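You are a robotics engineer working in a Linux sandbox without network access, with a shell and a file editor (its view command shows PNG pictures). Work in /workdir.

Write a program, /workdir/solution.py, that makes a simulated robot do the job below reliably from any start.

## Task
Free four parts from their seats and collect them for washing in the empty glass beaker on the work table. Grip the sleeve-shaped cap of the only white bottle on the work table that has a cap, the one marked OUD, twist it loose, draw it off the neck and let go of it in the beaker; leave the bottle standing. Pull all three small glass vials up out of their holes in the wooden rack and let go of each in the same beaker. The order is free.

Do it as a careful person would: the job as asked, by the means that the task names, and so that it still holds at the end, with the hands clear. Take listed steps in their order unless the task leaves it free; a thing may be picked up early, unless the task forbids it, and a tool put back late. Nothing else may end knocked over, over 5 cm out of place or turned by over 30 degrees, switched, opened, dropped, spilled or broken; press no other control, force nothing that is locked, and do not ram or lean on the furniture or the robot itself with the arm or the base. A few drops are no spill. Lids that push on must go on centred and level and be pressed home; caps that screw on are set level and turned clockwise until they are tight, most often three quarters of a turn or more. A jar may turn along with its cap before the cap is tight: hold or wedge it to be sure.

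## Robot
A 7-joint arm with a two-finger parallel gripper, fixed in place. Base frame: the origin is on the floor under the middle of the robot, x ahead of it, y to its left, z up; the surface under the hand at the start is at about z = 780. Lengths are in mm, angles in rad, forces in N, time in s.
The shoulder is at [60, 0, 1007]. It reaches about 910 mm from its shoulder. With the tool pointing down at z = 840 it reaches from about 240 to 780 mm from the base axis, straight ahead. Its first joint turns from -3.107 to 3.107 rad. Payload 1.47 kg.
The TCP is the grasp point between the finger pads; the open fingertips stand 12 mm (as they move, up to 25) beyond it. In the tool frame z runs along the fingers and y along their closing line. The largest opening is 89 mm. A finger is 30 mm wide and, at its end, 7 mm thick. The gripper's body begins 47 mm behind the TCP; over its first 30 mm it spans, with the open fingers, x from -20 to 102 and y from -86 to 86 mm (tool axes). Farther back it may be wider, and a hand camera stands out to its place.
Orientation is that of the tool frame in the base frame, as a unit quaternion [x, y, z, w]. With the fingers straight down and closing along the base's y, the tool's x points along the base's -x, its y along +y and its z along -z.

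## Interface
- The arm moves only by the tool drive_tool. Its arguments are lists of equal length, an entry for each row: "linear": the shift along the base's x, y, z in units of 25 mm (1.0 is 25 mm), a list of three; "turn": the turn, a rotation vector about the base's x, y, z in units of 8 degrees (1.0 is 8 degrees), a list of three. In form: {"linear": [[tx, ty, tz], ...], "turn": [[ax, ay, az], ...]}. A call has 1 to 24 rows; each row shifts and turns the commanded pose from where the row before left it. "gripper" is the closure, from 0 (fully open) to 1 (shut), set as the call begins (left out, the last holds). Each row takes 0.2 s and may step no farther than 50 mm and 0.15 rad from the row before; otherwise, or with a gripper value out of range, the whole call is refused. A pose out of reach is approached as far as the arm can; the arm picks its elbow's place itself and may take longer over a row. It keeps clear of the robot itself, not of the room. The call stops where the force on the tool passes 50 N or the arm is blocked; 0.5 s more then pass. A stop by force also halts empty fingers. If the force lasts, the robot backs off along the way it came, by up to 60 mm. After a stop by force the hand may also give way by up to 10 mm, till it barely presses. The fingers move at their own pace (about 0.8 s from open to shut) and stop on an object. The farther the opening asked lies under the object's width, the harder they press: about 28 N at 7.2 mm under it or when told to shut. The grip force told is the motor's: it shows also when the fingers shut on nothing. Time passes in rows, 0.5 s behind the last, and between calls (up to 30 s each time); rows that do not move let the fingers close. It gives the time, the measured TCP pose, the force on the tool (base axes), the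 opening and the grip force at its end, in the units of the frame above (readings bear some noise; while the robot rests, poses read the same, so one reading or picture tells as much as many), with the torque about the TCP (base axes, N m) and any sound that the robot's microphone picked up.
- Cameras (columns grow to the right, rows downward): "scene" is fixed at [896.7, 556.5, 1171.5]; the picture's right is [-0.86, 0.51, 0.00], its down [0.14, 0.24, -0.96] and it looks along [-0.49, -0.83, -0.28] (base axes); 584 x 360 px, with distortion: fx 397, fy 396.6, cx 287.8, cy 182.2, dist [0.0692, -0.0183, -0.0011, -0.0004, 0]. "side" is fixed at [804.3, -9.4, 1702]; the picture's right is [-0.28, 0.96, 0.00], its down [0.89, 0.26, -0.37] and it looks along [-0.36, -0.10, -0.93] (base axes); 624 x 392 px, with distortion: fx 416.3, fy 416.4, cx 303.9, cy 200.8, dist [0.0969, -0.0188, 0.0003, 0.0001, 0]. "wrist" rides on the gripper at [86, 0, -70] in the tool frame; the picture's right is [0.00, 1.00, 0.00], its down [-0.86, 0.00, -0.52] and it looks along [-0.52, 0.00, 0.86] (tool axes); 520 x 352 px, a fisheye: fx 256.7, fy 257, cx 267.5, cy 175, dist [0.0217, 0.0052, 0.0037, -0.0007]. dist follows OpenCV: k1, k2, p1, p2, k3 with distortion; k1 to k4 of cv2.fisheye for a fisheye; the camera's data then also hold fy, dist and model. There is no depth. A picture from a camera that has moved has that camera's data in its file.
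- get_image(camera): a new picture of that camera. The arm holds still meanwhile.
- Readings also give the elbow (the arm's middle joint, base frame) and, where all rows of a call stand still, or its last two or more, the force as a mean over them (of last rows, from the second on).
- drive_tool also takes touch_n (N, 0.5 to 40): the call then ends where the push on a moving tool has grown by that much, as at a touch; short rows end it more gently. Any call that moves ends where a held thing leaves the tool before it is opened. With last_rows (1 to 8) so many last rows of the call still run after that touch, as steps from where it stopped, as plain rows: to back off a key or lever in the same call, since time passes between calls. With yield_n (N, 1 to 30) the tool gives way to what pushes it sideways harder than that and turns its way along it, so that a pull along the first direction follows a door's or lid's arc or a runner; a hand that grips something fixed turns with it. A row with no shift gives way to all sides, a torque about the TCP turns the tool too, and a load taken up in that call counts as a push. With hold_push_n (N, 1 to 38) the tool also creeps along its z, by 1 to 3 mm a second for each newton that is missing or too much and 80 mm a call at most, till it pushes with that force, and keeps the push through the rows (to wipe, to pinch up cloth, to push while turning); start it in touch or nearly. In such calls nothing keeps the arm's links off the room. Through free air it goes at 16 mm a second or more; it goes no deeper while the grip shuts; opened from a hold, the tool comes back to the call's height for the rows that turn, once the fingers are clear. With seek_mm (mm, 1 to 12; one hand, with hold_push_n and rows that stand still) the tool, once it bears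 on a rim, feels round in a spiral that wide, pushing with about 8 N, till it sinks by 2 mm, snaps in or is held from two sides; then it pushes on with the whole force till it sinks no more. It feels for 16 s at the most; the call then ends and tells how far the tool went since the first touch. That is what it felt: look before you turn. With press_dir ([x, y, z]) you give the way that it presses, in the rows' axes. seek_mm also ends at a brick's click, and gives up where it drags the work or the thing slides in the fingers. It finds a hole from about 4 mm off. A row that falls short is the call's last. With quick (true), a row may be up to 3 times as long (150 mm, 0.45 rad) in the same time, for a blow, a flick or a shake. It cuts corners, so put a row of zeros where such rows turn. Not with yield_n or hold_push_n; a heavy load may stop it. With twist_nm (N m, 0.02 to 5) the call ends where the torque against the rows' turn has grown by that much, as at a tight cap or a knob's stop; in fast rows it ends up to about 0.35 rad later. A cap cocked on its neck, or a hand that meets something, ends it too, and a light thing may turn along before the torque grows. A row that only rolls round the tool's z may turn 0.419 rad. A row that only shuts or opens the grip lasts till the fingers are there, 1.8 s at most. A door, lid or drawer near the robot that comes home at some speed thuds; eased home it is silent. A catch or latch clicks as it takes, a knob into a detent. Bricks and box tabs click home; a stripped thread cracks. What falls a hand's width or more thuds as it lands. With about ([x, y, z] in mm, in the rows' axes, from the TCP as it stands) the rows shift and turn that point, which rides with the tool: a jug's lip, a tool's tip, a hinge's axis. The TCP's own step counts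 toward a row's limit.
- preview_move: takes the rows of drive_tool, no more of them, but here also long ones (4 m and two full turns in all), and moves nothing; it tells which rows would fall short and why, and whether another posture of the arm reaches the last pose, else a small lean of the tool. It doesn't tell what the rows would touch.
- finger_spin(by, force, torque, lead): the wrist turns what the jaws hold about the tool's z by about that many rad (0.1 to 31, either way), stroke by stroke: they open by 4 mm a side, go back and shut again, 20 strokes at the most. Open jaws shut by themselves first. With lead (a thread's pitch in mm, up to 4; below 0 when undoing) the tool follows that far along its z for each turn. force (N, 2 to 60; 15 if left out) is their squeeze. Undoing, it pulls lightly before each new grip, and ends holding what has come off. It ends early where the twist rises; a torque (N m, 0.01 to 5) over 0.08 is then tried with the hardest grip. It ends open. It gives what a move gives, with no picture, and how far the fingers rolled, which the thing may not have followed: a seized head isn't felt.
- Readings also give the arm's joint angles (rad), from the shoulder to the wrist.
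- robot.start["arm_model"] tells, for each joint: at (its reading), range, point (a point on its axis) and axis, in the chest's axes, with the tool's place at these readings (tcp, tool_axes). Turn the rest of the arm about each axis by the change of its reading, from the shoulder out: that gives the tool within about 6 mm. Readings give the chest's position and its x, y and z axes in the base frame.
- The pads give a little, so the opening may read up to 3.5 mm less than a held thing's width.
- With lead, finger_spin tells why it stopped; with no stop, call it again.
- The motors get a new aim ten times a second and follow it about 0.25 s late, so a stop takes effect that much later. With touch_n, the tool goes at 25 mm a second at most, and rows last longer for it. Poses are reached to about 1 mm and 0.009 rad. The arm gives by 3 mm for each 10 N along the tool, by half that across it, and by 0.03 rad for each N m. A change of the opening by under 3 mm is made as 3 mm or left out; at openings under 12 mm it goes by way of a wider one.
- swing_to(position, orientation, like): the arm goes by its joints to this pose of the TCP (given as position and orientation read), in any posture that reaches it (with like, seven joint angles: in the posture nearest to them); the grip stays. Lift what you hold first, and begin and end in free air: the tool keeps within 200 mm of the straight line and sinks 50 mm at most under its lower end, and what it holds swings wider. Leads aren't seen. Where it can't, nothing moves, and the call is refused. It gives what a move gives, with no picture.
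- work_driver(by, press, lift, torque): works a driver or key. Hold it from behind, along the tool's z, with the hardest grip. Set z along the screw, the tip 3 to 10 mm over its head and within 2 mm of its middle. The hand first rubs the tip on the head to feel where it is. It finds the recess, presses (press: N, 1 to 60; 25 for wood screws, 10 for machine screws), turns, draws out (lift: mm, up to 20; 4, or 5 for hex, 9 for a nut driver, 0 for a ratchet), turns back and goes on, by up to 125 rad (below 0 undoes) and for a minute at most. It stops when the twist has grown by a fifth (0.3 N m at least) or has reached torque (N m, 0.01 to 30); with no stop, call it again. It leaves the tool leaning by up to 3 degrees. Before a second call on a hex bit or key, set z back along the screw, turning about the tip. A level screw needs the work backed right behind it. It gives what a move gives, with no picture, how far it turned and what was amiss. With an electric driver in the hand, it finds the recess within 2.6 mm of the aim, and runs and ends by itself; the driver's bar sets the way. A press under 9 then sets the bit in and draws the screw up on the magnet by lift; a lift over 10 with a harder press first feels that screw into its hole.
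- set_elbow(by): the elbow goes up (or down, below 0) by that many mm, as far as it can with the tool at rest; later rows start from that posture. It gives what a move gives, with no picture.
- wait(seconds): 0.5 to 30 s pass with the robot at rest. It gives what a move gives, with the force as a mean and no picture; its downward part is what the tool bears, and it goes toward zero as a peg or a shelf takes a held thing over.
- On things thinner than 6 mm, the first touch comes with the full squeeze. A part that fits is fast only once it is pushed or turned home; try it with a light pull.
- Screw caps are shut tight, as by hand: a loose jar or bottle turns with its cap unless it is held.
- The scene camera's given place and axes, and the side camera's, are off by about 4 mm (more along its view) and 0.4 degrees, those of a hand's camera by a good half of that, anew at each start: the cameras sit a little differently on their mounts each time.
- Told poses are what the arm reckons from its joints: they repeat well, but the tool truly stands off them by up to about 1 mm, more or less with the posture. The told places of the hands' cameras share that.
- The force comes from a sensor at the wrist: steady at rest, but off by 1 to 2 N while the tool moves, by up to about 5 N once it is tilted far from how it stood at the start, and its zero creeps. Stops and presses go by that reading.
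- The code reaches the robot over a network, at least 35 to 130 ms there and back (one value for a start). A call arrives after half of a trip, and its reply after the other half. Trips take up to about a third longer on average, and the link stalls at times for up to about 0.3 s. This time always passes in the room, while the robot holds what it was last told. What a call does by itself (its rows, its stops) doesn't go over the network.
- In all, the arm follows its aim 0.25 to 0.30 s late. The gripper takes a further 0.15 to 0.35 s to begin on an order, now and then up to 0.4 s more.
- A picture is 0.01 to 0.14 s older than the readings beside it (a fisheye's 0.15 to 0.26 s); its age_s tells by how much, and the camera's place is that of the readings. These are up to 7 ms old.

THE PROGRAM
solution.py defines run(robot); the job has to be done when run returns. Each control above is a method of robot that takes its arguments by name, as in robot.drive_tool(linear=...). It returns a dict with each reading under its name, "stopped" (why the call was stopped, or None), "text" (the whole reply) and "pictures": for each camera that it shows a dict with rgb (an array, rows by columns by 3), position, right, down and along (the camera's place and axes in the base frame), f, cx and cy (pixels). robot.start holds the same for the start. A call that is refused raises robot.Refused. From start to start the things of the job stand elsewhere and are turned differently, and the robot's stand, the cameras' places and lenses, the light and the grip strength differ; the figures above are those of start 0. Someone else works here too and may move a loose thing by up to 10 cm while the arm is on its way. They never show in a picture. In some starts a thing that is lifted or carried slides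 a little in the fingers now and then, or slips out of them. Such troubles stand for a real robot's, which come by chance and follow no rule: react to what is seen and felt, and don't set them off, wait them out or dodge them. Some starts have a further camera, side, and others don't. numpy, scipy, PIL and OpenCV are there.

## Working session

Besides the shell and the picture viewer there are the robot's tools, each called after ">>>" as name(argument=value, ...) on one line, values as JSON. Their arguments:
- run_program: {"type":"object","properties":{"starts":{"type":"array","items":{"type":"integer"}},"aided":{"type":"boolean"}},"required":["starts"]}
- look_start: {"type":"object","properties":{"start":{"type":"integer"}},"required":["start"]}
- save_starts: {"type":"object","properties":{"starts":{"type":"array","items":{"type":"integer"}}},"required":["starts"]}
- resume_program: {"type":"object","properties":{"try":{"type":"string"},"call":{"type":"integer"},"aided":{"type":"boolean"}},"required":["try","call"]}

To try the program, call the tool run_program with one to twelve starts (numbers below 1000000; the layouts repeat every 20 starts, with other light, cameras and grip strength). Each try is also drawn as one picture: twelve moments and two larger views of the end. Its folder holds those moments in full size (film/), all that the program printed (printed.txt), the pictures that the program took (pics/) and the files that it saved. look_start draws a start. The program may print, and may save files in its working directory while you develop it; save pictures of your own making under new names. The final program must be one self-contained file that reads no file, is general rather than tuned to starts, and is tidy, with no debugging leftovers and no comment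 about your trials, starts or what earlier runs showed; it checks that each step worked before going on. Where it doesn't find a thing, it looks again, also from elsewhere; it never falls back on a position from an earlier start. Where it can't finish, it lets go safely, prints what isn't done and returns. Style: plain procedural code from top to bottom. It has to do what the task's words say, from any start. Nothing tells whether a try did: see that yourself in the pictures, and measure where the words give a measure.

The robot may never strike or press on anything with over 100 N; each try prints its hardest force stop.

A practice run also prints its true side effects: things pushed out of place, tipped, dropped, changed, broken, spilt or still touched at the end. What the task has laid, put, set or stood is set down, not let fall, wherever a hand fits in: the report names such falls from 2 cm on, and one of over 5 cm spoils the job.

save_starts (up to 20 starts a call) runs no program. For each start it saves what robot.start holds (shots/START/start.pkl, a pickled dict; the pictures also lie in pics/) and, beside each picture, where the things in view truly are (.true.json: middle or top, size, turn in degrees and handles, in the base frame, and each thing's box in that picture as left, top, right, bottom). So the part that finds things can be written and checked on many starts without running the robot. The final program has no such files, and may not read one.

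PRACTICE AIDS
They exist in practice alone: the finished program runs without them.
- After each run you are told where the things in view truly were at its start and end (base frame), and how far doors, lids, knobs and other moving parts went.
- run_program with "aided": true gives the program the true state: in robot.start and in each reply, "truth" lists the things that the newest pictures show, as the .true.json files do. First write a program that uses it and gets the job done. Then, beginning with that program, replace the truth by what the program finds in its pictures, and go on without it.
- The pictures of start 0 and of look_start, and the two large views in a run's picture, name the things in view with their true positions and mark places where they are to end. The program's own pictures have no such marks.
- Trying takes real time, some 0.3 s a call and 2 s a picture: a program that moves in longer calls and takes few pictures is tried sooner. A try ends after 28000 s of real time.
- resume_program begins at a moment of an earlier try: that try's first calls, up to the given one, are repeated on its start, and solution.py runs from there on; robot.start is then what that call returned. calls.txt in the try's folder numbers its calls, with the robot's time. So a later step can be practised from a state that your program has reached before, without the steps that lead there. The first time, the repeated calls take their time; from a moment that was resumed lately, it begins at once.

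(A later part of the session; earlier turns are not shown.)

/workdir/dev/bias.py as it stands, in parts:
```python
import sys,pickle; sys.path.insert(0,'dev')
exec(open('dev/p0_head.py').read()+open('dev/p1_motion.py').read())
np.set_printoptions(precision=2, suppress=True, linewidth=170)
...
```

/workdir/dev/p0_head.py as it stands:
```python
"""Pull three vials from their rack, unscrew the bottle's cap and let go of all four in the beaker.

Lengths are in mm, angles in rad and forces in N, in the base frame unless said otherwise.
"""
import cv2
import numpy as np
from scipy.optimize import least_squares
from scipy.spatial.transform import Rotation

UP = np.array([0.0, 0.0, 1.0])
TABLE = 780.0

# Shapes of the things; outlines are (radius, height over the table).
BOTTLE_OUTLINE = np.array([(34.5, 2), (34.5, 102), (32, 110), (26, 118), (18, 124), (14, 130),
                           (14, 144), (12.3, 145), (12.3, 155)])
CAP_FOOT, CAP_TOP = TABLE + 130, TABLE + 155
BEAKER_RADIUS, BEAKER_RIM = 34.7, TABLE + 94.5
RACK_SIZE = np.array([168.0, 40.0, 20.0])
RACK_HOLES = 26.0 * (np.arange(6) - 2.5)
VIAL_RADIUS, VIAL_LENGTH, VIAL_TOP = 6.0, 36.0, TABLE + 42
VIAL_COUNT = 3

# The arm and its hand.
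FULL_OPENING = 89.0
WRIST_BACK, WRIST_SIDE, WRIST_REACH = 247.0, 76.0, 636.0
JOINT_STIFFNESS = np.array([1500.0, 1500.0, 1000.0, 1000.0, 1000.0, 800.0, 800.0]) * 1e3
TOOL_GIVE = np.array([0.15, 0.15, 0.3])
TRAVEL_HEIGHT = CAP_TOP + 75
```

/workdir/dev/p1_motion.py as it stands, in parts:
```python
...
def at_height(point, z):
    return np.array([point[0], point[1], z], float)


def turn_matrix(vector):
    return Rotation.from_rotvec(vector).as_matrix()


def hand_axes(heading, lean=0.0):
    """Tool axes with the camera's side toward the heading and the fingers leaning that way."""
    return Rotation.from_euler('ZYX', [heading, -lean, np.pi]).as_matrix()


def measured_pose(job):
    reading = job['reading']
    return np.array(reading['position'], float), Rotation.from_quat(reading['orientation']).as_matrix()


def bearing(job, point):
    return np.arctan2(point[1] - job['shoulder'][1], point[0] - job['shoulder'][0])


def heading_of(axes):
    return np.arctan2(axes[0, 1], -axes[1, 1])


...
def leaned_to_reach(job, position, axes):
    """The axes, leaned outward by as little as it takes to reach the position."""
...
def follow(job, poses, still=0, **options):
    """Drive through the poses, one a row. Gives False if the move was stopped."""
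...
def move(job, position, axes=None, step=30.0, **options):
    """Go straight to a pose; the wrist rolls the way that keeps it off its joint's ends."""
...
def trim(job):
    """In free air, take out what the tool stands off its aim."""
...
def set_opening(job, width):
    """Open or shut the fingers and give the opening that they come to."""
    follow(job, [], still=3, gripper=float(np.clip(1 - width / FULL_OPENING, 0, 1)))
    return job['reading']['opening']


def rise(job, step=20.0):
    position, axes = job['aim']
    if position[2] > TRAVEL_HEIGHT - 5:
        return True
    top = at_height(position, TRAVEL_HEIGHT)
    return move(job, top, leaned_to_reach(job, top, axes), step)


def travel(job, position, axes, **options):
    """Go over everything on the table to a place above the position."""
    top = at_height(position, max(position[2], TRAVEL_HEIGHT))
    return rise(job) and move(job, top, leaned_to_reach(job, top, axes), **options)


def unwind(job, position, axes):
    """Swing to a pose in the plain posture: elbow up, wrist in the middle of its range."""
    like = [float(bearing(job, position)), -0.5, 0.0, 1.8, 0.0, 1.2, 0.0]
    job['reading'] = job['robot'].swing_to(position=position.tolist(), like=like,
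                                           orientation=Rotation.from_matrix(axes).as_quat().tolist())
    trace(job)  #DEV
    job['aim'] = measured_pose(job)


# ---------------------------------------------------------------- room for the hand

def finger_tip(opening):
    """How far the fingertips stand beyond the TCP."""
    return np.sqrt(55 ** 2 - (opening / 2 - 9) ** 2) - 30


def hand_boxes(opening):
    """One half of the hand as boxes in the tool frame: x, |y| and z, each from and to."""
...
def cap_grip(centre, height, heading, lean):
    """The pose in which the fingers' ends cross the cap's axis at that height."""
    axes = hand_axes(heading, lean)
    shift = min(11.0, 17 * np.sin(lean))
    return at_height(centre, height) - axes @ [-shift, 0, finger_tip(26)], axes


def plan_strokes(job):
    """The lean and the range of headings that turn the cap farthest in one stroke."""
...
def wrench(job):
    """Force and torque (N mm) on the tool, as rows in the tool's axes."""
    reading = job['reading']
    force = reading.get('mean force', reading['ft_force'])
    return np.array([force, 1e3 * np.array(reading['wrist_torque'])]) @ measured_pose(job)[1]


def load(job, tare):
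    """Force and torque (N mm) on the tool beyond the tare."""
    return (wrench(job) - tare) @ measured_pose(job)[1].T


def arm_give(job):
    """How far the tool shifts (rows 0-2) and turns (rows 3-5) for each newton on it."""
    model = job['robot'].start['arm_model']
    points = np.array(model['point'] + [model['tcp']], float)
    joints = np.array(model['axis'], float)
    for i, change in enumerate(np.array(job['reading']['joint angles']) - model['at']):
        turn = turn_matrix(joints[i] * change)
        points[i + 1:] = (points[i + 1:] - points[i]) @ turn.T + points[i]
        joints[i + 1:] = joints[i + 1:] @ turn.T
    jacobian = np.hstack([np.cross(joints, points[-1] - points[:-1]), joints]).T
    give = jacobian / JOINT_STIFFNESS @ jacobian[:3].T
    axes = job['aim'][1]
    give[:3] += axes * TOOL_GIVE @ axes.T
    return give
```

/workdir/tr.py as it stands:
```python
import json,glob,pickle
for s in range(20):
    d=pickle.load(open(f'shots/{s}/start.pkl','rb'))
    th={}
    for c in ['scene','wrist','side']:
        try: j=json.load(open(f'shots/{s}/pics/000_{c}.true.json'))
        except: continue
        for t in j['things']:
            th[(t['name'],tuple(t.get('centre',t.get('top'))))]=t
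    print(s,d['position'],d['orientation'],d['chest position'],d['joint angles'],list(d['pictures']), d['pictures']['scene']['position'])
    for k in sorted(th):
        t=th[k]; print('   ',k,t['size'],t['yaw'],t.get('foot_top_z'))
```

```bash
cd /workdir && grep -n "press\|stroke\|##\|grip\|lift" runs/015_start8/printed.txt | head -50; python3 tr.py | grep -v vial | cut -c1-150 | head -60
```

```text
2:  grip 11.9 27.5 [-0.48, -0.38, 0.7]
5:  grip 11.9 28.1 [-0.34, -0.11, 0.82]
6:  ## ['follow', 'move', 'deliver'] 72.8 [369.7, -310.3, 864.2] 11.2 ["stopped in row 19: the force on the tool changed by as much as was asked; the commanded pose now lies on the row's line, as far along as the tool got"]
9:  grip 11.9 28.3 [-0.22, -0.15, 0.66]
10:  ## ['follow', 'move', 'deliver'] 105.3 [370.4, -309.9, 905.6] 11.5 ["stopped in row 11: the force on the tool changed by as much as was asked; the commanded pose now lies on the row's line, as far along as the tool got"]
12:stroke [   0.   -147.19   70.53] 0
13:  grip 26.9 27.8
14:   press 38 F [-0.16  0.27  0.04] T [ 0.01 -0.    0.  ] cop [ 5.12 -6.63] z 939.7 cap 18.0 922.0 bot 18.0 0 [ 477. -330.]
15:   press 38 F [-1.41  1.16 16.05] T [0.01 0.01 0.01] cop [ 13.6  -11.21] z 939.6 cap 18.0 922.0 bot 18.0 0 [ 477. -330.]
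16:   press 38 F [-1.38  2.12 30.92] T [ 0.12  0.03 -0.  ] cop [ 6.34 -7.45] z 939.4 cap 18.0 922.0 bot 18.0 0 [ 477. -330.]
17:   press 38 F [-1.3   0.85 36.46] T [0.07 0.04 0.14] cop [ 4.83 -2.17] z 938.2 cap 18.0 922.0 bot 18.0 0 [ 477. -330.]
18:   press 38 F [ 0.3  -0.2  31.62] T [-0.05 -0.08 -0.28] cop [ 1.29 -0.8 ] z 935.0 cap 19.0 922.0 bot 18.0 0 [ 477. -330.]
19:   press 38 F [ 0.82  0.19 36.95] T [ 0.01  0.01 -0.22] cop [-3.59 -0.62] z 935.0 cap 19.0 922.0 bot 19.0 0 [ 477. -330.]
20:   press 38 F [ 1.11  0.86 37.15] T [ 0.01  0.05 -0.28] cop [-5.89 -3.5 ] z 934.9 cap 27.0 922.0 bot 19.0 0 [ 477. -330.]
21:   press 38 F [ 1.19 -1.16 36.64] T [-0.    0.03 -0.2 ] cop [-5.87  4.92] z 934.9 cap 27.0 922.0 bot 19.0 0 [ 477. -330.]
22:   press 38 F [ 0.58 -0.91 38.01] T [-0.   -0.09 -0.16] cop [0.21 3.72] z 934.9 cap 27.0 922.0 bot 19.0 0 [ 477. -330.]
23:   press 38 F [ 0.25 -0.94 37.95] T [-0.08  0.01 -0.19] cop [-1.12  1.58] z 934.9 cap 36.0 922.0 bot 20.0 0 [ 477. -330.]
24:   press 18 F [ 0.69 -0.98 37.66] T [ 0.   -0.08 -0.09] cop [-0.46  4.13] z 935.0 cap 45.0 922.0 bot 20.0 0 [ 477. -330.]
25:   press 18 F [ 0.16  0.56 21.06] T [-0.07 -0.03 -0.01] cop [ 0.49 -7.36] z 935.1 cap 45.0 923.0 bot 20.0 0 [ 477. -330.]
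26:   press 18 F [ 0.74  0.3  19.45] T [-0.08 -0.06 -0.  ] cop [-2.68 -6.4 ] z 935.1 cap 45.0 923.0 bot 20.0 0 [ 477. -330.]
27:   press 18 F [ 1.01  0.31 19.02] T [-0.03 -0.01 -0.03] cop [-7.65 -4.17] z 935.4 cap 85.0 923.0 bot 20.0 0 [ 477. -330.]
28:   press 18 F [ 1.   0.1 18.9] T [-0.05  0.04 -0.03] cop [-9.97 -3.45] z 935.5 cap 125.0 923.0 bot 20.0 0 [ 477. -330.]
29:   press 18 F [ 0.92  0.09 18.41] T [-0.11 -0.03 -0.04] cop [-5.71 -6.6 ] z 935.8 cap 165.0 924.0 bot 20.0 0 [ 477. -330.]
30:   press 18 F [ 0.12  0.47 20.41] T [ 0.09  0.01 -0.03] cop [-1.4   1.12] z 936.6 cap -155.0 924.0 bot 20.0 0 [ 477. -330.]
31:   press 0 F [ 0.34  0.69 20.23] T [ 0.04  0.09 -0.03] cop [-6.83 -3.17] z 936.8 cap -132.0 924.0 bot 20.0 0 [ 477. -330.]
32:   press 0 F [-0.65  0.8   3.87] T [-0.01  0.02  0.02] cop [ 17.45 -27.34] z 936.8 cap -132.0 924.0 bot 20.0 0 [ 477. -330.]
33:   press 0 F [-0.1  -0.09  0.09] T [-0.14 -0.01  0.  ] cop [  6.13 -25.56] z 936.9 cap -132.0 924.0 bot 20.0 0 [ 477. -330.]
34:stroke [   0.   -147.19   70.53] 3.8000000000000025
35:  grip 26.2 27.9
36:   press 18 F [-0.2   0.    0.01] T [ 0.02 -0.02 -0.  ] cop [10.5   3.97] z 944.2 cap -132.0 924.0 bot 20.0 0 [ 477. -330.]
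37:   press 18 F [-0.67  0.34 15.05] T [-0.06 -0.01  0.01] cop [ 8.15 -7.9 ] z 944.2 cap -132.0 924.0 bot 20.0 0 [ 477. -330.]
38:   press 18 F [-0.7   0.42 15.88] T [ 0.02  0.06 -0.  ] cop [ 3.6  -3.27] z 944.5 cap -92.0 924.0 bot 20.0 0 [ 477. -330.]
39:   press 18 F [-0.77  0.31 16.21] T [ 0.12  0.05 -0.02] cop [4.68 4.57] z 944.8 cap -52.0 925.0 bot 20.0 0 [ 477. -330.]
40:   press 18 F [-0.18  0.48 16.09] T [-0.01  0.1   0.  ] cop [-4.   -5.64] z 945.2 cap -12.0 925.0 bot 20.0 0 [ 477. -330.]
41:   press 18 F [ 0.98 -0.48 16.6 ] T [-0.01  0.05 -0.01] cop [-12.1    3.55] z 945.4 cap 28.0 925.0 bot 20.0 0 [ 477. -330.]
42:   press 18 F [ 0.65 -0.16 16.69] T [-0.1   0.08  0.  ] cop [-10.79  -4.39] z 945.4 cap 69.0 925.0 bot 20.0 0 [ 477. -330.]
43:   press 0 F [ 0.92 -0.38 16.67] T [-0.04  0.06 -0.  ] cop [-12.57   1.59] z 945.4 cap 86.0 925.0 bot 20.0 0 [ 477. -330.]
44:   press 0 F [ 1.01 -0.22  2.94] T [-0.08  0.1  -0.  ] cop [-53.98  -8.28] z 945.5 cap 86.0 925.0 bot 20.0 0 [ 477. -330.]
45:   press 0 F [0.21 0.06 0.13] T [-0.09  0.07  0.01] cop [-21.57 -19.69] z 946.5 cap 86.0 926.0 bot 20.0 0 [ 477. -330.]
46:lift [ 0.13  0.12 -0.11] 26.2
0 [454.7, 88.0, 1120.0] [0.001, 1.0, 0.0, 0.001] [0.1, 0.0, 1006.8] [1.74, -0.705, -1.004, 1.808, -0.588, 1.73, -2.381] ['scene', 'wrist', 'side'] [ 8
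    ('beaker', (632.0, -55.0, 784.0)) [47.0, 47.0] -150.0 None
    ('bottle cap', (578.0, -232.0, 922.0)) [28.0, 28.0, 25.0] -93.0 [910.0, 935.0]
    ('lab beaker', (634.0, -54.0, 827.0)) [75.0, 71.0, 95.0] -150.0 [780.0, 875.0]
    ('perfume stock bottle', (578.0, -232.0, 853.0)) [69.0, 69.0, 146.0] -93.0 [780.0, 926.0]
1 [372.6, -120.2, 1160.6] [-0.001, 1.0, 0.0, 0.001] [0.0, -0.0, 1007.0] [-1.567, -0.695, 0.712, 1.868, 0.447, 1.812, 2.272] ['scene', 'wrist', 'side']
    ('beaker', (654.0, -33.0, 784.0)) [47.0, 47.0] -90.0 None
    ('bottle cap', (533.0, -269.0, 922.0)) [28.0, 28.0, 25.0] -89.0 [910.0, 935.0]
    ('perfume stock bottle', (533.0, -269.0, 853.0)) [69.0, 69.0, 146.0] -89.0 [780.0, 926.0]
2 [382.3, 85.0, 1127.8] [0.0, 1.0, 0.0, 0.0] [-0.1, -0.0, 1007.0] [1.239, -0.648, -0.637, 2.002, -0.368, 1.677, -2.477] ['scene', 'wrist', 'side'] [11
    ('beaker', (532.0, -112.0, 784.0)) [47.0, 47.0] 138.0 None
    ('lab beaker', (533.0, -113.0, 827.0)) [75.0, 71.0, 95.0] 138.0 [780.0, 875.0]
    ('perfume stock bottle', (856.0, -49.0, 853.0)) [69.0, 69.0, 146.0] 179.0 [780.0, 926.0]
3 [356.1, 397.8, 1119.8] [0.0, 1.0, 0.0, 0.0] [-0.0, -0.1, 1007.0] [0.929, 0.082, 0.003, 1.504, 0.0, 1.555, -2.211] ['scene', 'wrist', 'side'] [ 585.1
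    ('beaker', (615.0, -275.0, 784.0)) [47.0, 47.0] 15.0 None
    ('bottle cap', (471.0, 83.0, 922.0)) [28.0, 28.0, 25.0] 120.0 [910.0, 935.0]
    ('perfume stock bottle', (471.0, 83.0, 853.0)) [69.0, 69.0, 146.0] 120.0 [780.0, 926.0]
4 [396.9, -62.3, 1176.8] [0.0, 1.0, 0.0, 0.0] [0.1, -0.1, 1006.9] [-1.553, -0.731, 0.77, 1.773, 0.513, 1.897, 2.391] ['scene', 'wrist', 'side'] [ 542.
    ('beaker', (460.0, -147.0, 784.0)) [47.0, 47.0] 23.0 None
    ('bottle cap', (623.0, -4.0, 922.0)) [28.0, 28.0, 25.0] 20.0 [910.0, 935.0]
    ('lab beaker', (458.0, -148.0, 827.0)) [75.0, 71.0, 95.0] 23.0 [780.0, 875.0]
    ('perfume stock bottle', (623.0, -4.0, 853.0)) [69.0, 69.0, 146.0] 20.0 [780.0, 926.0]
5 [420.1, -236.3, 1145.8] [0.0, 1.0, 0.0, 0.0] [0.1, 0.0, 1006.9] [-0.618, -0.127, 0.033, 1.669, 0.003, 1.602, 2.557] ['scene', 'wrist', 'side'] [ 253
    ('beaker', (514.0, -123.0, 784.0)) [47.0, 47.0] 84.0 None
    ('lab beaker', (514.0, -125.0, 827.0)) [75.0, 71.0, 95.0] 84.0 [780.0, 875.0]
    ('perfume stock bottle', (716.0, 281.0, 853.0)) [69.0, 69.0, 146.0] 72.0 [780.0, 926.0]
6 [407.0, -53.2, 1164.1] [-0.001, 1.0, -0.002, 0.0] [-0.1, 0.1, 1006.9] [-1.574, -0.766, 0.805, 1.799, 0.55, 1.878, 2.395] ['scene', 'wrist', 'side'] 
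    ('beaker', (500.0, -183.0, 784.0)) [47.0, 47.0] -117.0 None
    ('lab beaker', (501.0, -182.0, 827.0)) [75.0, 71.0, 95.0] -117.0 [780.0, 875.0]
    ('perfume stock bottle', (787.0, -136.0, 853.0)) [69.0, 69.0, 146.0] -89.0 [780.0, 926.0]
7 [305.2, -361.3, 1096.6] [0.0, 1.0, 0.0, 0.0] [0.0, -0.0, 1007.0] [-0.967, -0.138, -0.007, 1.82, -0.002, 1.459, 2.168] ['scene', 'wrist', 'side'] [ 6
    ('beaker', (443.0, -332.0, 784.0)) [47.0, 47.0] -153.0 None
    ('bottle cap', (446.0, -71.0, 922.0)) [28.0, 28.0, 25.0] -13.0 [910.0, 935.0]
    ('lab beaker', (445.0, -331.0, 827.0)) [75.0, 71.0, 95.0] -153.0 [780.0, 875.0]
    ('perfume stock bottle', (446.0, -71.0, 853.0)) [69.0, 69.0, 146.0] -13.0 [780.0, 926.0]
8 [336.3, -376.2, 1171.3] [0.0, 1.0, 0.0, 0.0] [-0.3, -0.1, 1007.1] [-0.927, 0.028, -0.01, 1.417, 0.0, 1.696, 2.204] ['scene', 'wrist', 'side'] [1020.
    ('beaker', (370.0, -310.0, 784.0)) [47.0, 47.0] 118.0 None
    ('bottle cap', (477.0, -330.0, 922.0)) [28.0, 28.0, 25.0] 18.0 [910.0, 935.0]
    ('lab beaker', (371.0, -312.0, 827.0)) [75.0, 71.0, 95.0] 118.0 [780.0, 875.0]
    ('perfume stock bottle', (477.0, -330.0, 853.0)) [69.0, 69.0, 146.0] 18.0 [780.0, 926.0]
9 [297.3, 119.2, 1164.3] [0.0, 1.0, 0.001, 0.0] [-0.2, -0.1, 1007.0] [1.115, -0.717, -0.353, 2.021, -0.234, 1.798, -2.351] ['scene', 'wrist', 'side'] 
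    ('beaker', (691.0, -241.0, 784.0)) [47.0, 47.0] -119.0 None
    ('perfume stock bottle', (535.0, -185.0, 853.0)) [69.0, 69.0, 146.0] 157.0 [780.0, 926.0]
10 [424.5, -132.3, 1086.3] [0.0, 1.0, 0.0, 0.0] [0.0, -0.0, 1007.1] [-0.639, -0.316, 0.243, 2.009, 0.075, 1.44, 2.723] ['scene', 'wrist', 'side'] [ 32
    ('beaker', (629.0, -133.0, 784.0)) [47.0, 47.0] 104.0 None
    ('bottle cap', (744.0, -102.0, 922.0)) [28.0, 28.0, 25.0] 116.0 [910.0, 935.0]
    ('lab beaker', (629.0, -135.0, 827.0)) [75.0, 71.0, 95.0] 104.0 [780.0, 875.0]
    ('perfume stock bottle', (744.0, -102.0, 853.0)) [69.0, 69.0, 146.0] 116.0 [780.0, 926.0]
11 [427.7, -224.3, 1111.1] [0.002, 1.0, 0.001, -0.001] [-0.1, 0.0, 1006.9] [-0.754, -0.154, 0.187, 1.791, 0.03, 1.504, 2.571] ['scene', 'wrist', 'side
    ('beaker', (653.0, -192.0, 784.0)) [47.0, 47.0] 150.0 None
    ('bottle cap', (513.0, 164.0, 922.0)) [28.0, 28.0, 25.0] 166.0 [910.0, 935.0]
    ('lab beaker', (654.0, -193.0, 827.0)) [75.0, 71.0, 95.0] 150.0 [780.0, 875.0]
    ('perfume stock bottle', (513.0, 164.0, 853.0)) [69.0, 69.0, 146.0] 166.0 [780.0, 926.0]
12 [315.1, -57.9, 1175.3] [0.0, 1.0, 0.0, 0.0] [0.2, -0.0, 1006.9] [-1.482, -0.923, 0.55, 1.951, 0.473, 1.99, 2.22] ['scene', 'wrist', 'side'] [ 757.9
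    ('beaker', (596.0, -18.0, 784.0)) [47.0, 47.0] 27.0 None
    ('bottle cap', (387.0, 103.0, 922.0)) [28.0, 28.0, 25.0] 79.0 [910.0, 935.0]
    ('perfume stock bottle', (387.0, 103.0, 853.0)) [69.0, 69.0, 146.0] 79.0 [780.0, 926.0]
13 [273.9, -374.5, 1162.2] [0.0, 1.0, 0.0, 0.0] [0.0, -0.1, 1007.1] [-1.037, -0.11, -0.014, 1.599, -0.002, 1.653, 2.091] ['scene', 'wrist', 'side'] [-
    ('beaker', (469.0, -330.0, 784.0)) [47.0, 47.0] 105.0 None
    ('bottle cap', (379.0, -151.0, 922.0)) [28.0, 28.0, 25.0] -36.0 [910.0, 935.0]
```

```bash
cd /workdir && cat > dev/err.py <<'E'
import pickle,sys,numpy as np
from scipy.spatial.transform import Rotation as R
np.set_printoptions(precision=3,suppress=True,linewidth=200)
L=pickle.load(open(sys.argv[1]+'/log.pkl','rb'))
for e in L:
    if e['kind']=='move':
        r=e['r']; p=np.array(r['position']); A=R.from_quat(r['orientation']).as_matrix()
        d=e['aim'][0]-p; w=R.from_matrix(e['aim'][1]@A.T).as_rotvec()
        if np.linalg.norm(d)>22 and r['ft_force'][2]>5: print(r['time_s'],e['by'][1:],d,round(np.linalg.norm(d),1),w,round(np.linalg.norm(w),3),r['ft_force'],r['wrist_torque'],r['stopped'])
E
for r in 015_start5 015_start8 011_start2; do echo $r; python3 dev/err.py runs/$r; done; grep -l blocked runs/*/printed.txt; cat runs/015_start5/printed.txt | tail -5; ls runs/015_start5
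```

```text
015_start5
131.4 ['move', 'press'] [ -4.51   -3.019 -28.437] 29.0 [-0.014  0.035 -0.009] 0.039 [-1.1, 0.3, 30.2] [-0.01, -0.04, 0.03] None
133.3 ['move', 'press'] [ -5.35   -3.622 -35.013] 35.6 [-0.012  0.045 -0.006] 0.047 [-1.6, -0.1, 36.3] [-0.06, -0.04, 0.14] None
135.3 ['twist', 'work'] [ -5.716  -3.518 -31.513] 32.2 [-0.017  0.037  0.006] 0.041 [-2.4, -0.4, 32.9] [0.11, -0.17, -0.15] None
137.0 ['move', 'press'] [ -6.618  -4.004 -36.441] 37.3 [-0.022  0.045  0.001] 0.05 [-2.3, -0.7, 37.8] [0.06, -0.06, -0.07] None
146.0 ['move', 'press'] [ -4.992  -3.159 -31.188] 31.7 [-0.018  0.034 -0.006] 0.039 [-5.6, -2.0, 33.8] [0.01, -0.03, -0.02] None
147.6 ['move', 'press'] [ -6.223  -3.687 -35.582] 36.3 [-0.021  0.044 -0.008] 0.05 [-2.8, -0.8, 37.3] [-0.05, 0.02, 0.0] None
149.7 ['twist', 'work'] [ -7.057  -4.143 -35.682] 36.6 [-0.021  0.043  0.005] 0.048 [-0.6, -0.1, 37.5] [0.04, 0.0, -0.3] None
015_start8
133.5 ['move', 'press'] [ -5.72    5.054 -24.148] 25.3 [ 0.015  0.032 -0.001] 0.035 [-1.5, 2.7, 32.0] [0.05, 0.04, -0.01] None
135.2 ['move', 'press'] [ -7.106   6.326 -27.793] 29.4 [ 0.018  0.039 -0.005] 0.044 [-1.2, 1.2, 36.4] [0.0, 0.05, 0.13] None
137.2 ['twist', 'work'] [ -6.949   6.176 -24.593] 26.3 [0.017 0.034 0.01 ] 0.039 [0.2, 0.2, 31.5] [-0.12, -0.08, -0.29] None
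138.8 ['move', 'press'] [ -7.871   6.899 -28.768] 30.6 [0.021 0.041 0.008] 0.047 [0.8, 0.6, 36.9] [-0.06, 0.01, -0.23] None
140.9 ['twist', 'work'] [ -7.857   7.015 -28.668] 30.5 [0.023 0.043 0.013] 0.05 [1.1, 1.2, 37.0] [-0.06, 0.04, -0.29] None
142.3 ['move', 'press'] [ -7.331   7.385 -29.145] 30.9 [0.023 0.043 0.012] 0.05 [1.1, -0.8, 36.7] [-0.07, 0.02, -0.21] None
143.8 ['move', 'press'] [ -7.402   7.266 -29.781] 31.5 [0.023 0.039 0.008] 0.046 [0.5, -0.6, 38.0] [-0.07, -0.1, -0.17] None
145.9 ['twist', 'work'] [ -7.405   7.396 -29.781] 31.6 [0.021 0.04  0.009] 0.045 [0.1, -0.5, 37.9] [-0.15, -0.01, -0.2] None
147.9 ['twist', 'work'] [ -7.492   7.327 -29.881] 31.7 [0.023 0.037 0.002] 0.043 [0.5, -0.6, 37.6] [-0.06, -0.11, -0.1] None
011_start2
134.6 ['move', 'press'] [ -1.488  -2.308 -25.772] 25.9 [ 0.018  0.035 -0.012] 0.041 [0.4, 0.1, 27.9] [-0.11, -0.16, -0.13] None
136.4 ['move', 'press'] [ -2.078  -2.981 -32.961] 33.2 [ 0.024  0.05  -0.008] 0.056 [0.0, 0.4, 36.2] [-0.18, -0.25, -0.11] None
137.8 ['move', 'press'] [ -2.543  -3.099 -34.375] 34.6 [ 0.027  0.048 -0.007] 0.056 [0.1, 0.5, 37.3] [-0.21, -0.29, -0.11] None
139.2 ['move', 'press'] [ -2.882  -2.983 -34.918] 35.2 [ 0.027  0.049 -0.007] 0.057 [0.1, 0.5, 37.2] [-0.21, -0.3, -0.1] None
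140.7 ['move', 'press'] [ -3.128  -2.902 -35.35 ] 35.6 [ 0.029  0.052 -0.007] 0.06 [1.9, -0.5, 38.3] [-0.2, -0.32, -0.11] None
142.8 ['twist', 'work'] [ -2.776  -2.708 -35.25 ] 35.5 [0.027 0.056 0.001] 0.062 [4.5, -0.9, 35.9] [-0.22, -0.45, -0.26] None
144.8 ['twist', 'work'] [ -2.79   -2.426 -35.45 ] 35.6 [ 0.022  0.056 -0.008] 0.06 [3.0, -0.4, 34.7] [-0.13, -0.46, -0.17] None
153.2 ['move', 'press'] [ -2.236  -2.6   -28.98 ] 29.2 [ 0.013  0.046 -0.01 ] 0.049 [-0.3, 1.1, 29.9] [0.03, -0.26, -0.05] None
155.0 ['move', 'press'] [ -2.905  -3.141 -35.613] 35.9 [ 0.015  0.058 -0.008] 0.06 [0.6, 1.9, 36.6] [0.02, -0.3, 0.01] None
157.0 ['twist', 'work'] [ -2.813  -2.938 -35.613] 35.8 [ 0.017  0.065 -0.006] 0.067 [1.5, 2.6, 36.1] [0.14, -0.39, 0.02] None
runs/011_start2/printed.txt
runs/015_start5/printed.txt
lift [-0.87  0.22 -3.87] 26.4
!! NOT FREE
  ## ['follow', 'move', 'work'] 257.6 [706.4, 280.0, 943.4] 26.4 ['stops so far: 2']
  ## ['follow', 'set_opening', 'work'] 259.4 [706.5, 279.9, 942.3] 50.4 ['stops so far: 2']
  ## ['follow', 'move', 'rise'] 260.9 [706.1, 279.9, 1009.6] 50.4 ['stops so far: 2']
calls.txt
film
film.png
log.pkl
pics
printed.txt
solution.py
```

View /workdir/runs/015_start5/film.png

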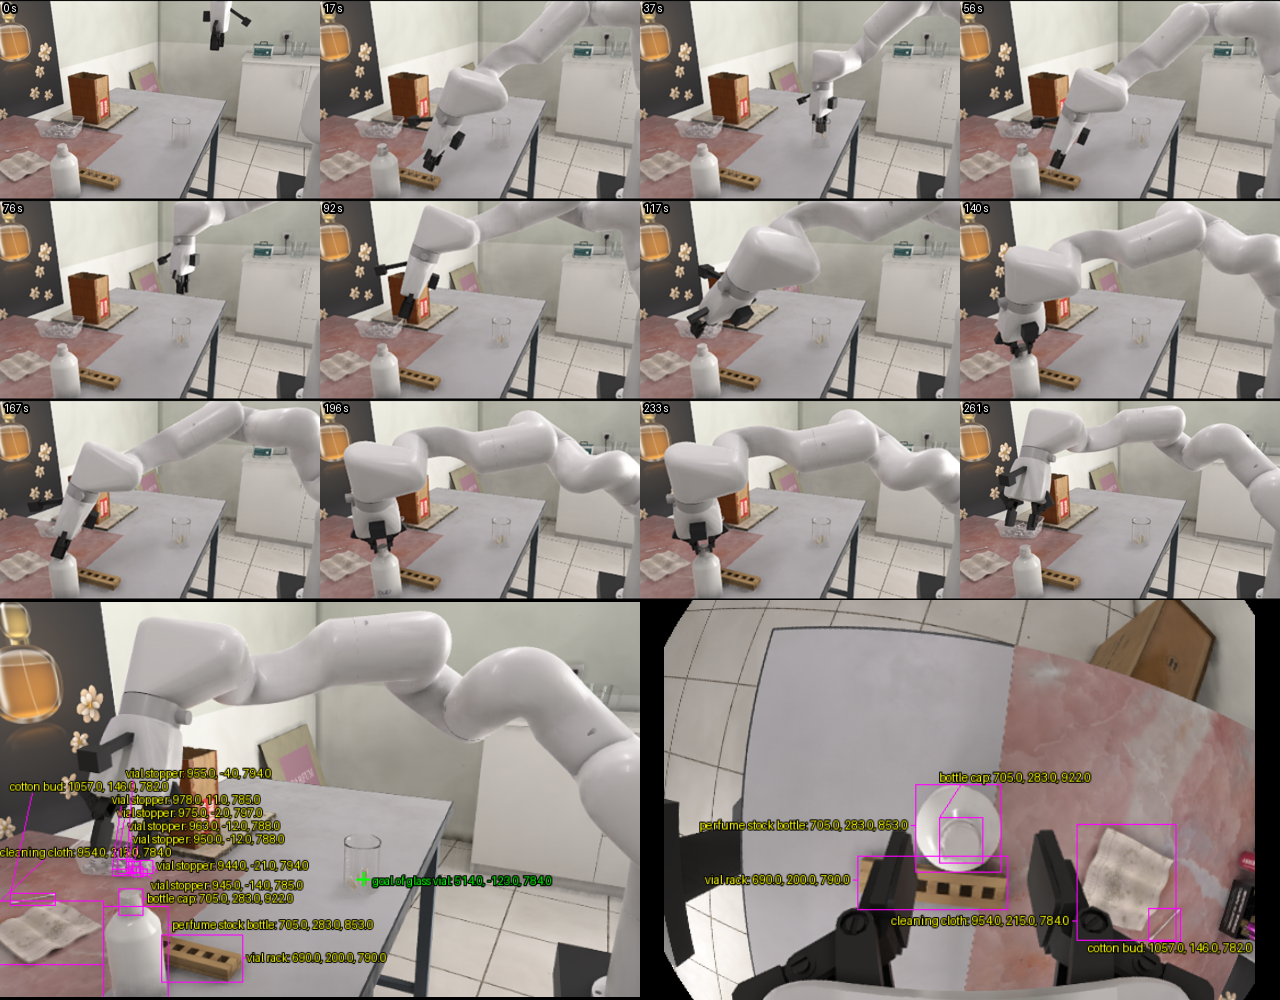

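```bash
cd /workdir && python3 - <<'E'
import pickle,numpy as np
for s in (0,1,14):
    d=pickle.load(open(f'shots/{s}/start.pkl','rb'))
    print(s,d['position'],d['joint angles']); m=d['arm_model']; print({k:m[k] for k in m})
E
python3 tr.py | grep -v vial | cut -c1-130 | tail -32; grep -h -i "hold\|push" runs/00*/printed.txt runs/01[2-4]*/printed.txt | sort | uniq -c | sort -rn | head -10
```

```text
0 [454.7, 88.0, 1120.0] [1.74, -0.705, -1.004, 1.808, -0.588, 1.73, -2.381]
{'at': [1.73922, -0.70529, -1.00391, 1.80764, -0.588, 1.73032, -2.38115], 'range': [[-3.05433, 3.05433], [-2.02458, 2.05949], [-3.05433, 3.05433], [-0.05236, 3.15905], [-3.05433, 3.05433], [-1.65806, 3.10669], [-3.05433, 3.05433]], 'point': [[60.0, 0.0, 0.0], [60.0, 0.0, 0.0], [91.8, -187.3, 223.1], [131.9, -158.7, 241.4], [399.3, 35.8, 359.7], [399.3, 35.8, 359.7], [454.6, 88.0, 262.8]], 'axis': [[0.0, 0.0, 1.0], [-0.9858, -0.1677, 0.0], [0.1087, -0.6391, 0.7614], [-0.6371, 0.5432, 0.5469], [0.7163, 0.6793, 0.1597], [-0.688, 0.7257, -0.0009], [0.0011, -0.0001, -1.0]], 'slides': [False, False, False, False, False, False, False], 'tcp': [454.7, 88.0, 113.0], 'tool_axes': [[-1.0, 0.0017, -0.0011], [0.0017, 1.0, -0.0001], [0.0011, -0.0001, -1.0]]}
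1 [372.6, -120.2, 1160.6] [-1.567, -0.695, 0.712, 1.868, 0.447, 1.812, 2.272]
{'at': [-1.56696, -0.69499, 0.71157, 1.86733, 0.44663, 1.812, 2.2719], 'range': [[-3.05433, 3.05433], [-2.02458, 2.05949], [-3.05433, 3.05433], [-0.05236, 3.15905], [-3.05433, 3.05433], [-1.65806, 3.10669], [-3.05433, 3.05433]], 'point': [[60.0, 0.0, 0.0], [60.0, 0.0, 0.0], [59.3, 187.6, 225.0], [93.7, 157.2, 250.5], [323.2, -62.2, 400.4], [323.2, -62.2, 400.4], [372.4, -120.2, 303.5]], 'axis': [[0.0, 0.0, 1.0], [1.0, 0.0038, 0.0], [-0.0025, 0.6404, 0.7681], [0.7555, 0.5044, -0.4181], [0.6273, -0.741, 0.2395], [0.763, 0.6464, 0.0013], [0.0014, 0.0005, -1.0]], 'slides': [False, False, False, False, False, False, False], 'tcp': [372.7, -120.1, 153.7], 'tool_axes': [[-1.0, -0.0017, -0.0014], [-0.0017, 1.0, 0.0005], [0.0014, 0.0005, -1.0]]}
14 [420.6, 315.8, 1160.2] [0.658, 0.059, 0.065, 1.414, -0.003, 1.669, -2.417]
{'at': [0.65886, 0.05952, 0.06388, 1.41372, -0.00401, 1.66766, -2.4178], 'range': [[-3.05433, 3.05433], [-2.02458, 2.05949], [-3.05433, 3.05433], [-0.05236, 3.15905], [-3.05433, 3.05433], [-1.65806, 3.10669], [-3.05433, 3.05433]], 'point': [[60.0, 0.0, 0.0], [60.0, 0.0, 0.0], [73.8, 10.7, 292.5], [113.1, 45.4, 289.4], [363.4, 265.5, 399.9], [363.4, 265.5, 399.9], [420.5, 315.7, 302.9]], 'axis': [[0.0, 0.0, 1.0], [-0.6121, 0.7907, 0.0], [0.0471, 0.0365, 0.9982], [-0.6613, 0.7501, 0.0038], [0.7468, 0.6579, 0.0974], [-0.661, 0.7504, -0.0003], [0.0007, 0.0003, -1.0]], 'slides': [False, False, False, False, False, False, False], 'tcp': [420.6, 315.8, 153.1], 'tool_axes': [[-1.0, 0.0017, -0.0007], [0.0017, 1.0, 0.0003], [0.0007, 0.0003, -1.0]]}
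    ('perfume stock bottle', (513.0, 164.0, 853.0)) [69.0, 69.0, 146.0] 166.0 [780.0, 926.0]
12 [315.1, -57.9, 1175.3] [0.0, 1.0, 0.0, 0.0] [0.2, -0.0, 1006.9] [-1.482, -0.923, 0.55, 1.951, 0.473, 1.99, 2.22] ['scene', 'wri
    ('beaker', (596.0, -18.0, 784.0)) [47.0, 47.0] 27.0 None
    ('bottle cap', (387.0, 103.0, 922.0)) [28.0, 28.0, 25.0] 79.0 [910.0, 935.0]
    ('perfume stock bottle', (387.0, 103.0, 853.0)) [69.0, 69.0, 146.0] 79.0 [780.0, 926.0]
13 [273.9, -374.5, 1162.2] [0.0, 1.0, 0.0, 0.0] [0.0, -0.1, 1007.1] [-1.037, -0.11, -0.014, 1.599, -0.002, 1.653, 2.091] ['scene',
    ('beaker', (469.0, -330.0, 784.0)) [47.0, 47.0] 105.0 None
    ('bottle cap', (379.0, -151.0, 922.0)) [28.0, 28.0, 25.0] -36.0 [910.0, 935.0]
    ('lab beaker', (469.0, -332.0, 827.0)) [75.0, 71.0, 95.0] 105.0 [780.0, 875.0]
    ('perfume stock bottle', (379.0, -151.0, 853.0)) [69.0, 69.0, 146.0] -36.0 [780.0, 926.0]
14 [420.6, 315.8, 1160.2] [0.001, 1.0, 0.0, 0.0] [-0.0, -0.0, 1007.0] [0.658, 0.059, 0.065, 1.414, -0.003, 1.669, -2.417] ['scene'
    ('beaker', (521.0, -209.0, 784.0)) [47.0, 47.0] 39.0 None
    ('perfume stock bottle', (801.0, -96.0, 853.0)) [69.0, 69.0, 146.0] 29.0 [780.0, 926.0]
15 [402.0, -80.2, 1179.7] [0.0, 1.0, 0.0, 0.0] [-0.1, 0.1, 1007.1] [-1.588, -0.686, 0.792, 1.744, 0.492, 1.88, 2.382] ['scene', 'w
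    ('beaker', (552.0, -79.0, 784.0)) [47.0, 47.0] 112.0 None
    ('bottle cap', (479.0, -235.0, 922.0)) [28.0, 28.0, 25.0] 99.0 [910.0, 935.0]
    ('lab beaker', (553.0, -81.0, 827.0)) [75.0, 71.0, 95.0] 112.0 [780.0, 875.0]
    ('perfume stock bottle', (479.0, -235.0, 853.0)) [69.0, 69.0, 146.0] 99.0 [780.0, 926.0]
16 [391.2, 10.0, 1146.8] [0.001, 1.0, 0.0, 0.0] [-0.0, 0.1, 1007.0] [-1.356, -0.848, 0.752, 1.909, 0.567, 1.873, 2.529] ['scene', 
    ('beaker', (658.0, -274.0, 784.0)) [47.0, 47.0] 15.0 None
    ('bottle cap', (576.0, -152.0, 922.0)) [28.0, 28.0, 25.0] -58.0 [910.0, 935.0]
    ('perfume stock bottle', (576.0, -152.0, 853.0)) [69.0, 69.0, 146.0] -58.0 [780.0, 926.0]
17 [388.8, 366.1, 1105.1] [0.0, 1.0, 0.001, 0.001] [0.2, 0.1, 1007.1] [0.831, 0.056, 0.009, 1.58, -0.002, 1.503, -2.302] ['scene',
    ('beaker', (607.0, -277.0, 784.0)) [47.0, 47.0] 85.0 None
    ('perfume stock bottle', (716.0, 37.0, 853.0)) [69.0, 69.0, 146.0] 118.0 [780.0, 926.0]
18 [392.0, 330.4, 1117.4] [0.0, 1.0, 0.0, 0.0] [0.2, 0.0, 1007.0] [0.742, -0.019, 0.042, 1.632, 0.0, 1.529, -2.36] ['scene', 'wris
    ('beaker', (692.0, -9.0, 784.0)) [47.0, 47.0] -150.0 None
    ('perfume stock bottle', (486.0, -97.0, 853.0)) [69.0, 69.0, 146.0] -173.0 [780.0, 926.0]
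19 [417.5, 97.3, 1146.4] [0.0, 1.0, 0.0, 0.0] [-0.2, -0.1, 1006.9] [1.176, -0.454, -0.661, 1.847, -0.272, 1.658, -2.601] ['scene',
    ('beaker', (483.0, -85.0, 784.0)) [47.0, 47.0] -98.0 None
    ('lab beaker', (483.0, -83.0, 827.0)) [75.0, 71.0, 95.0] -98.0 [780.0, 875.0]
    ('perfume stock bottle', (586.0, -260.0, 853.0)) [69.0, 69.0, 146.0] -54.0 [780.0, 926.0]
```

```bash
cd /workdir && python3 - <<'E'
s=open('dev/p1_motion.py').read()
old=s[s.index('def unwind'):s.index('# ---------------------------------------------------------------- room')]
new='''def unwind(job, position, axes):
    """Go to a pose in the plain posture: elbow up, wrist in the middle of its range."""
    start, start_axes = job['aim']
    roll = -job['reading']['joint angles'][6]
    follow(job, [(start, start_axes @ turn_matrix(share * roll * UP)) for share in np.arange(1, 9) / 8])
    like = [float(bearing(job, position)), -0.5, 0.0, 1.8, 0.0, 1.2, 0.0]
    try:
        job['reading'] = job['robot'].swing_to(position=position.tolist(), like=like,
                                               orientation=Rotation.from_matrix(axes).as_quat().tolist())
        trace(job)  #DEV
        job['aim'] = measured_pose(job)
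    except job['robot'].Refused:
        note('swing refused')  #DEV
        move(job, position, axes)


'''
s=s.replace(old,new)
old=s[s.index('def arm_give'):]
new='''def arm_give(job):
    """How far the tool shifts and turns for each unit of force and torque on it."""
    model = job['robot'].start['arm_model']
    points = np.array(model['point'] + [model['tcp']], float)
    joints = np.array(model['axis'], float)
    for i, change in enumerate(np.array(job['reading']['joint angles']) - model['at']):
        turn = turn_matrix(joints[i] * change)
        points[i + 1:] = (points[i + 1:] - points[i]) @ turn.T + points[i]
        joints[i + 1:] = joints[i + 1:] @ turn.T
    jacobian = np.hstack([np.cross(joints, points[-1] - points[:-1]), joints]).T
    give = jacobian / JOINT_STIFFNESS @ jacobian.T
    axes = np.kron(np.eye(2), job['aim'][1])
    return give + axes * TOOL_GIVE @ axes.T
'''
s=s.replace(old,new)
open('dev/p1_motion.py','w').write(s)
h=open('dev/p0_head.py').read()
h=h.replace("np.array([1500.0, 1500.0, 1000.0, 1000.0, 1000.0, 800.0, 800.0]) * 1e3","np.array([1200.0, 1200.0, 800.0, 800.0, 800.0, 640.0, 640.0]) * 1e3")
h=h.replace("TOOL_GIVE = np.array([0.15, 0.15, 0.3])","TOOL_GIVE = np.array([0.15, 0.15, 0.3, 3e-5, 3e-5, 3e-5])")
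open('dev/p0_head.py','w').write(h)
E
cat > dev/p2_trace.py <<'E'


import pickle, sys
np.set_printoptions(precision=2, suppress=True, linewidth=170)
KNOWN = ('mean force','time_s','position','orientation','ft_force','wrist_torque','opening','finger_force','joint','elbow','chest','stops so far')
LOG = []
TRUTH = {}
def note(*a):
    with open('trace.txt', 'a') as f: print(*a, file=f)
def upd(job, r):
    for t in r.get('truth') or []:
        if t['name'] in ('beaker', 'perfume stock bottle', 'bottle cap', 'vial rack'):
            c = np.array(t.get('centre', t.get('top')))
            old = TRUTH.get(t['name'])
            if old is not None and t['name'] != 'bottle cap' and np.linalg.norm(c - old['c']) > 8:
                print('!! MOVED', t['name'], old['c'], c, 'at', job['reading']['time_s'], job['reading']['position'])
                note('!! MOVED', t['name'], old['c'], c, 'at', job['reading']['time_s'], job['reading']['position'])
            TRUTH[t['name']] = dict(t, c=c)
    TRUTH['vials'] = [t for t in r.get('truth') or [] if t['name'] == 'glass vial']
def trace(job):
    r = job['reading']
    upd(job, r)
    names = [sys._getframe(i).f_code.co_name for i in (1, 2, 3)]
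    LOG.append(dict(kind='move', by=names, aim=job['aim'], r={k: v for k, v in r.items() if k not in ('pictures',)}))
    extra = [l for l in r['text'].split('\n') if not l.startswith(KNOWN)]
    if extra or r['stopped']:
        note('  ##', names, r['time_s'], r['position'], r['opening'], extra or r['stopped'])
def log_picture(job, r, tag, cam='wrist'):
    upd(job, r)
    LOG.append(dict(kind='pic', tag=tag, pic=r['pictures'][cam], truth=r.get('truth'), known=dict(TRUTH), pose=measured_pose(job), opening=job['reading']['opening'], time=job['reading']['time_s']))
E
cat > dev/x_break.py <<'E'

def picture(job, tag, cam='wrist'):
    r = job['robot'].get_image(camera=cam)
    log_picture(job, r, tag, cam)
    for k, n in (('bottle', 'perfume stock bottle'), ('beaker', 'beaker')):
        if n in TRUTH: job[k] = TRUTH[n]['c'][:2].copy()

def footing(job, tare):
    force, torque = load(job, tare)
    moment = torque + np.cross(measured_pose(job)[0] - at_height(job['bottle'], TABLE), force)
    return force, np.array([-moment[1], moment[0], 0.0]), -moment[2]

def show(job, tare, tag):
    f, off, tw = footing(job, tare)
    b = TRUTH['perfume stock bottle']; c = TRUTH.get('bottle cap', b)
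    print(tag, f, 'cop', (off[:2] / max(f[2], 5)).round(0), 'tw', round(tw), 'z', job['reading']['position'][2], 'h', round(np.degrees(heading_of(measured_pose(job)[1])), 1), 'cap', c['yaw'], 'bot', b['yaw'], b['tilt'], job['reading']['stopped'] or '')

def work(job):
    unwind(job, np.array([400., 0, 1150]), hand_axes(0, 0.8))
    picture(job, 'survey')
    if 'bottle' not in job:
        move(job, np.array([400., 260, 1150]), hand_axes(0.1, 0.8), 45); picture(job, 'survey')
    lean, first, last = plan_strokes(job)
    for k in range(2):
        lean, first, last = plan_strokes(job)
        first = (first + last) / 2 - 0.4
        position, axes = cap_grip(job['bottle'], CAP_FOOT + 1, first, lean)
        travel(job, position, axes, gripper=1 - 50 / 89)
        move(job, position + 45 * UP, leaned_to_reach(job, position + 45 * UP, axes), 10)
        old = job['bottle']
        picture(job, 'cap_near')
        if np.linalg.norm(old - job['bottle']) < 2: break
    move(job, position, axes, 5, touch_n=3)
    trim(job)
    picture(job, 'cap_grip')
    follow(job, [], still=4); tare = wrench(job)
    print('lean', np.degrees(lean).round(), job['bottle'], 'grip', set_opening(job, 0), job['reading']['finger_force'])
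    for push in (16, 30, 30):
        f, off, tw = footing(job, tare)
        change = np.r_[off / 155 * 0.7 + UP * (push - f[2]), 0, 0, 0]
        shift = -arm_give(job) @ change
        move(job, job['aim'][0] + shift[:3], turn_matrix(shift[3:]) @ job['aim'][1], step=3.0, still=3)
        show(job, tare, 'press')
    give = arm_give(job)
    d = -give[:3, 2] / np.linalg.norm(give[:3, 2])
    for k in range(13):
        f, off, tw = footing(job, tare)
        shift = -arm_give(job) @ np.r_[off / 155 * 0.5, 0, 0, 0]
        if k == 0: shift[3:] -= give[3:, 2] * (39.5 - f[2])
        position, axes = job['aim']
        real, real_axes = measured_pose(job)
        lever = real - at_height(job['bottle'], real[2])
        bend = axes @ real_axes.T
        a = 0 if k == 0 else 0.03 if k < 7 else 0.1
        poses = [(position + turn_matrix(UP * a * s) @ lever - lever + s * shift[:3], turn_matrix(s * shift[3:]) @ bend @ turn_matrix(UP * a * s) @ real_axes) for s in np.arange(1, 4) / 3]
        follow(job, poses, still=5 if k == 0 else 0, hold_push_n=38, press_dir=d.tolist())
        show(job, tare, 'hold')
    f, off, tw = footing(job, tare)
    shift = arm_give(job) @ np.r_[load(job, tare)[0], load(job, tare)[1]]
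    move(job, job['aim'][0] + shift[:3], turn_matrix(shift[3:]) @ job['aim'][1], step=5.0, still=3)
    show(job, tare, 'unload')
    set_opening(job, 50)
    job['aim'] = measured_pose(job)
    rise(job)

def run(robot):
    job = dict(robot=robot, reading=robot.start)
    job['shoulder'] = np.array(robot.start['chest position']) + robot.start['arm_model']['point'][0]
    job['aim'] = measured_pose(job)
    upd(job, robot.start)
    LOG.append(dict(kind='start', start=robot.start))
    try:
        work(job)
    finally:
        pickle.dump(LOG, open('log.pkl', 'wb'))
E
cat dev/p0_head.py dev/p1_motion.py dev/p2_trace.py dev/x_break.py > solution.py && python3 -m pyflakes solution.py; python3 -c "import solution"; grep -c unwind solution.py
```

```text
2
python3.13: No module named pyflakes
```

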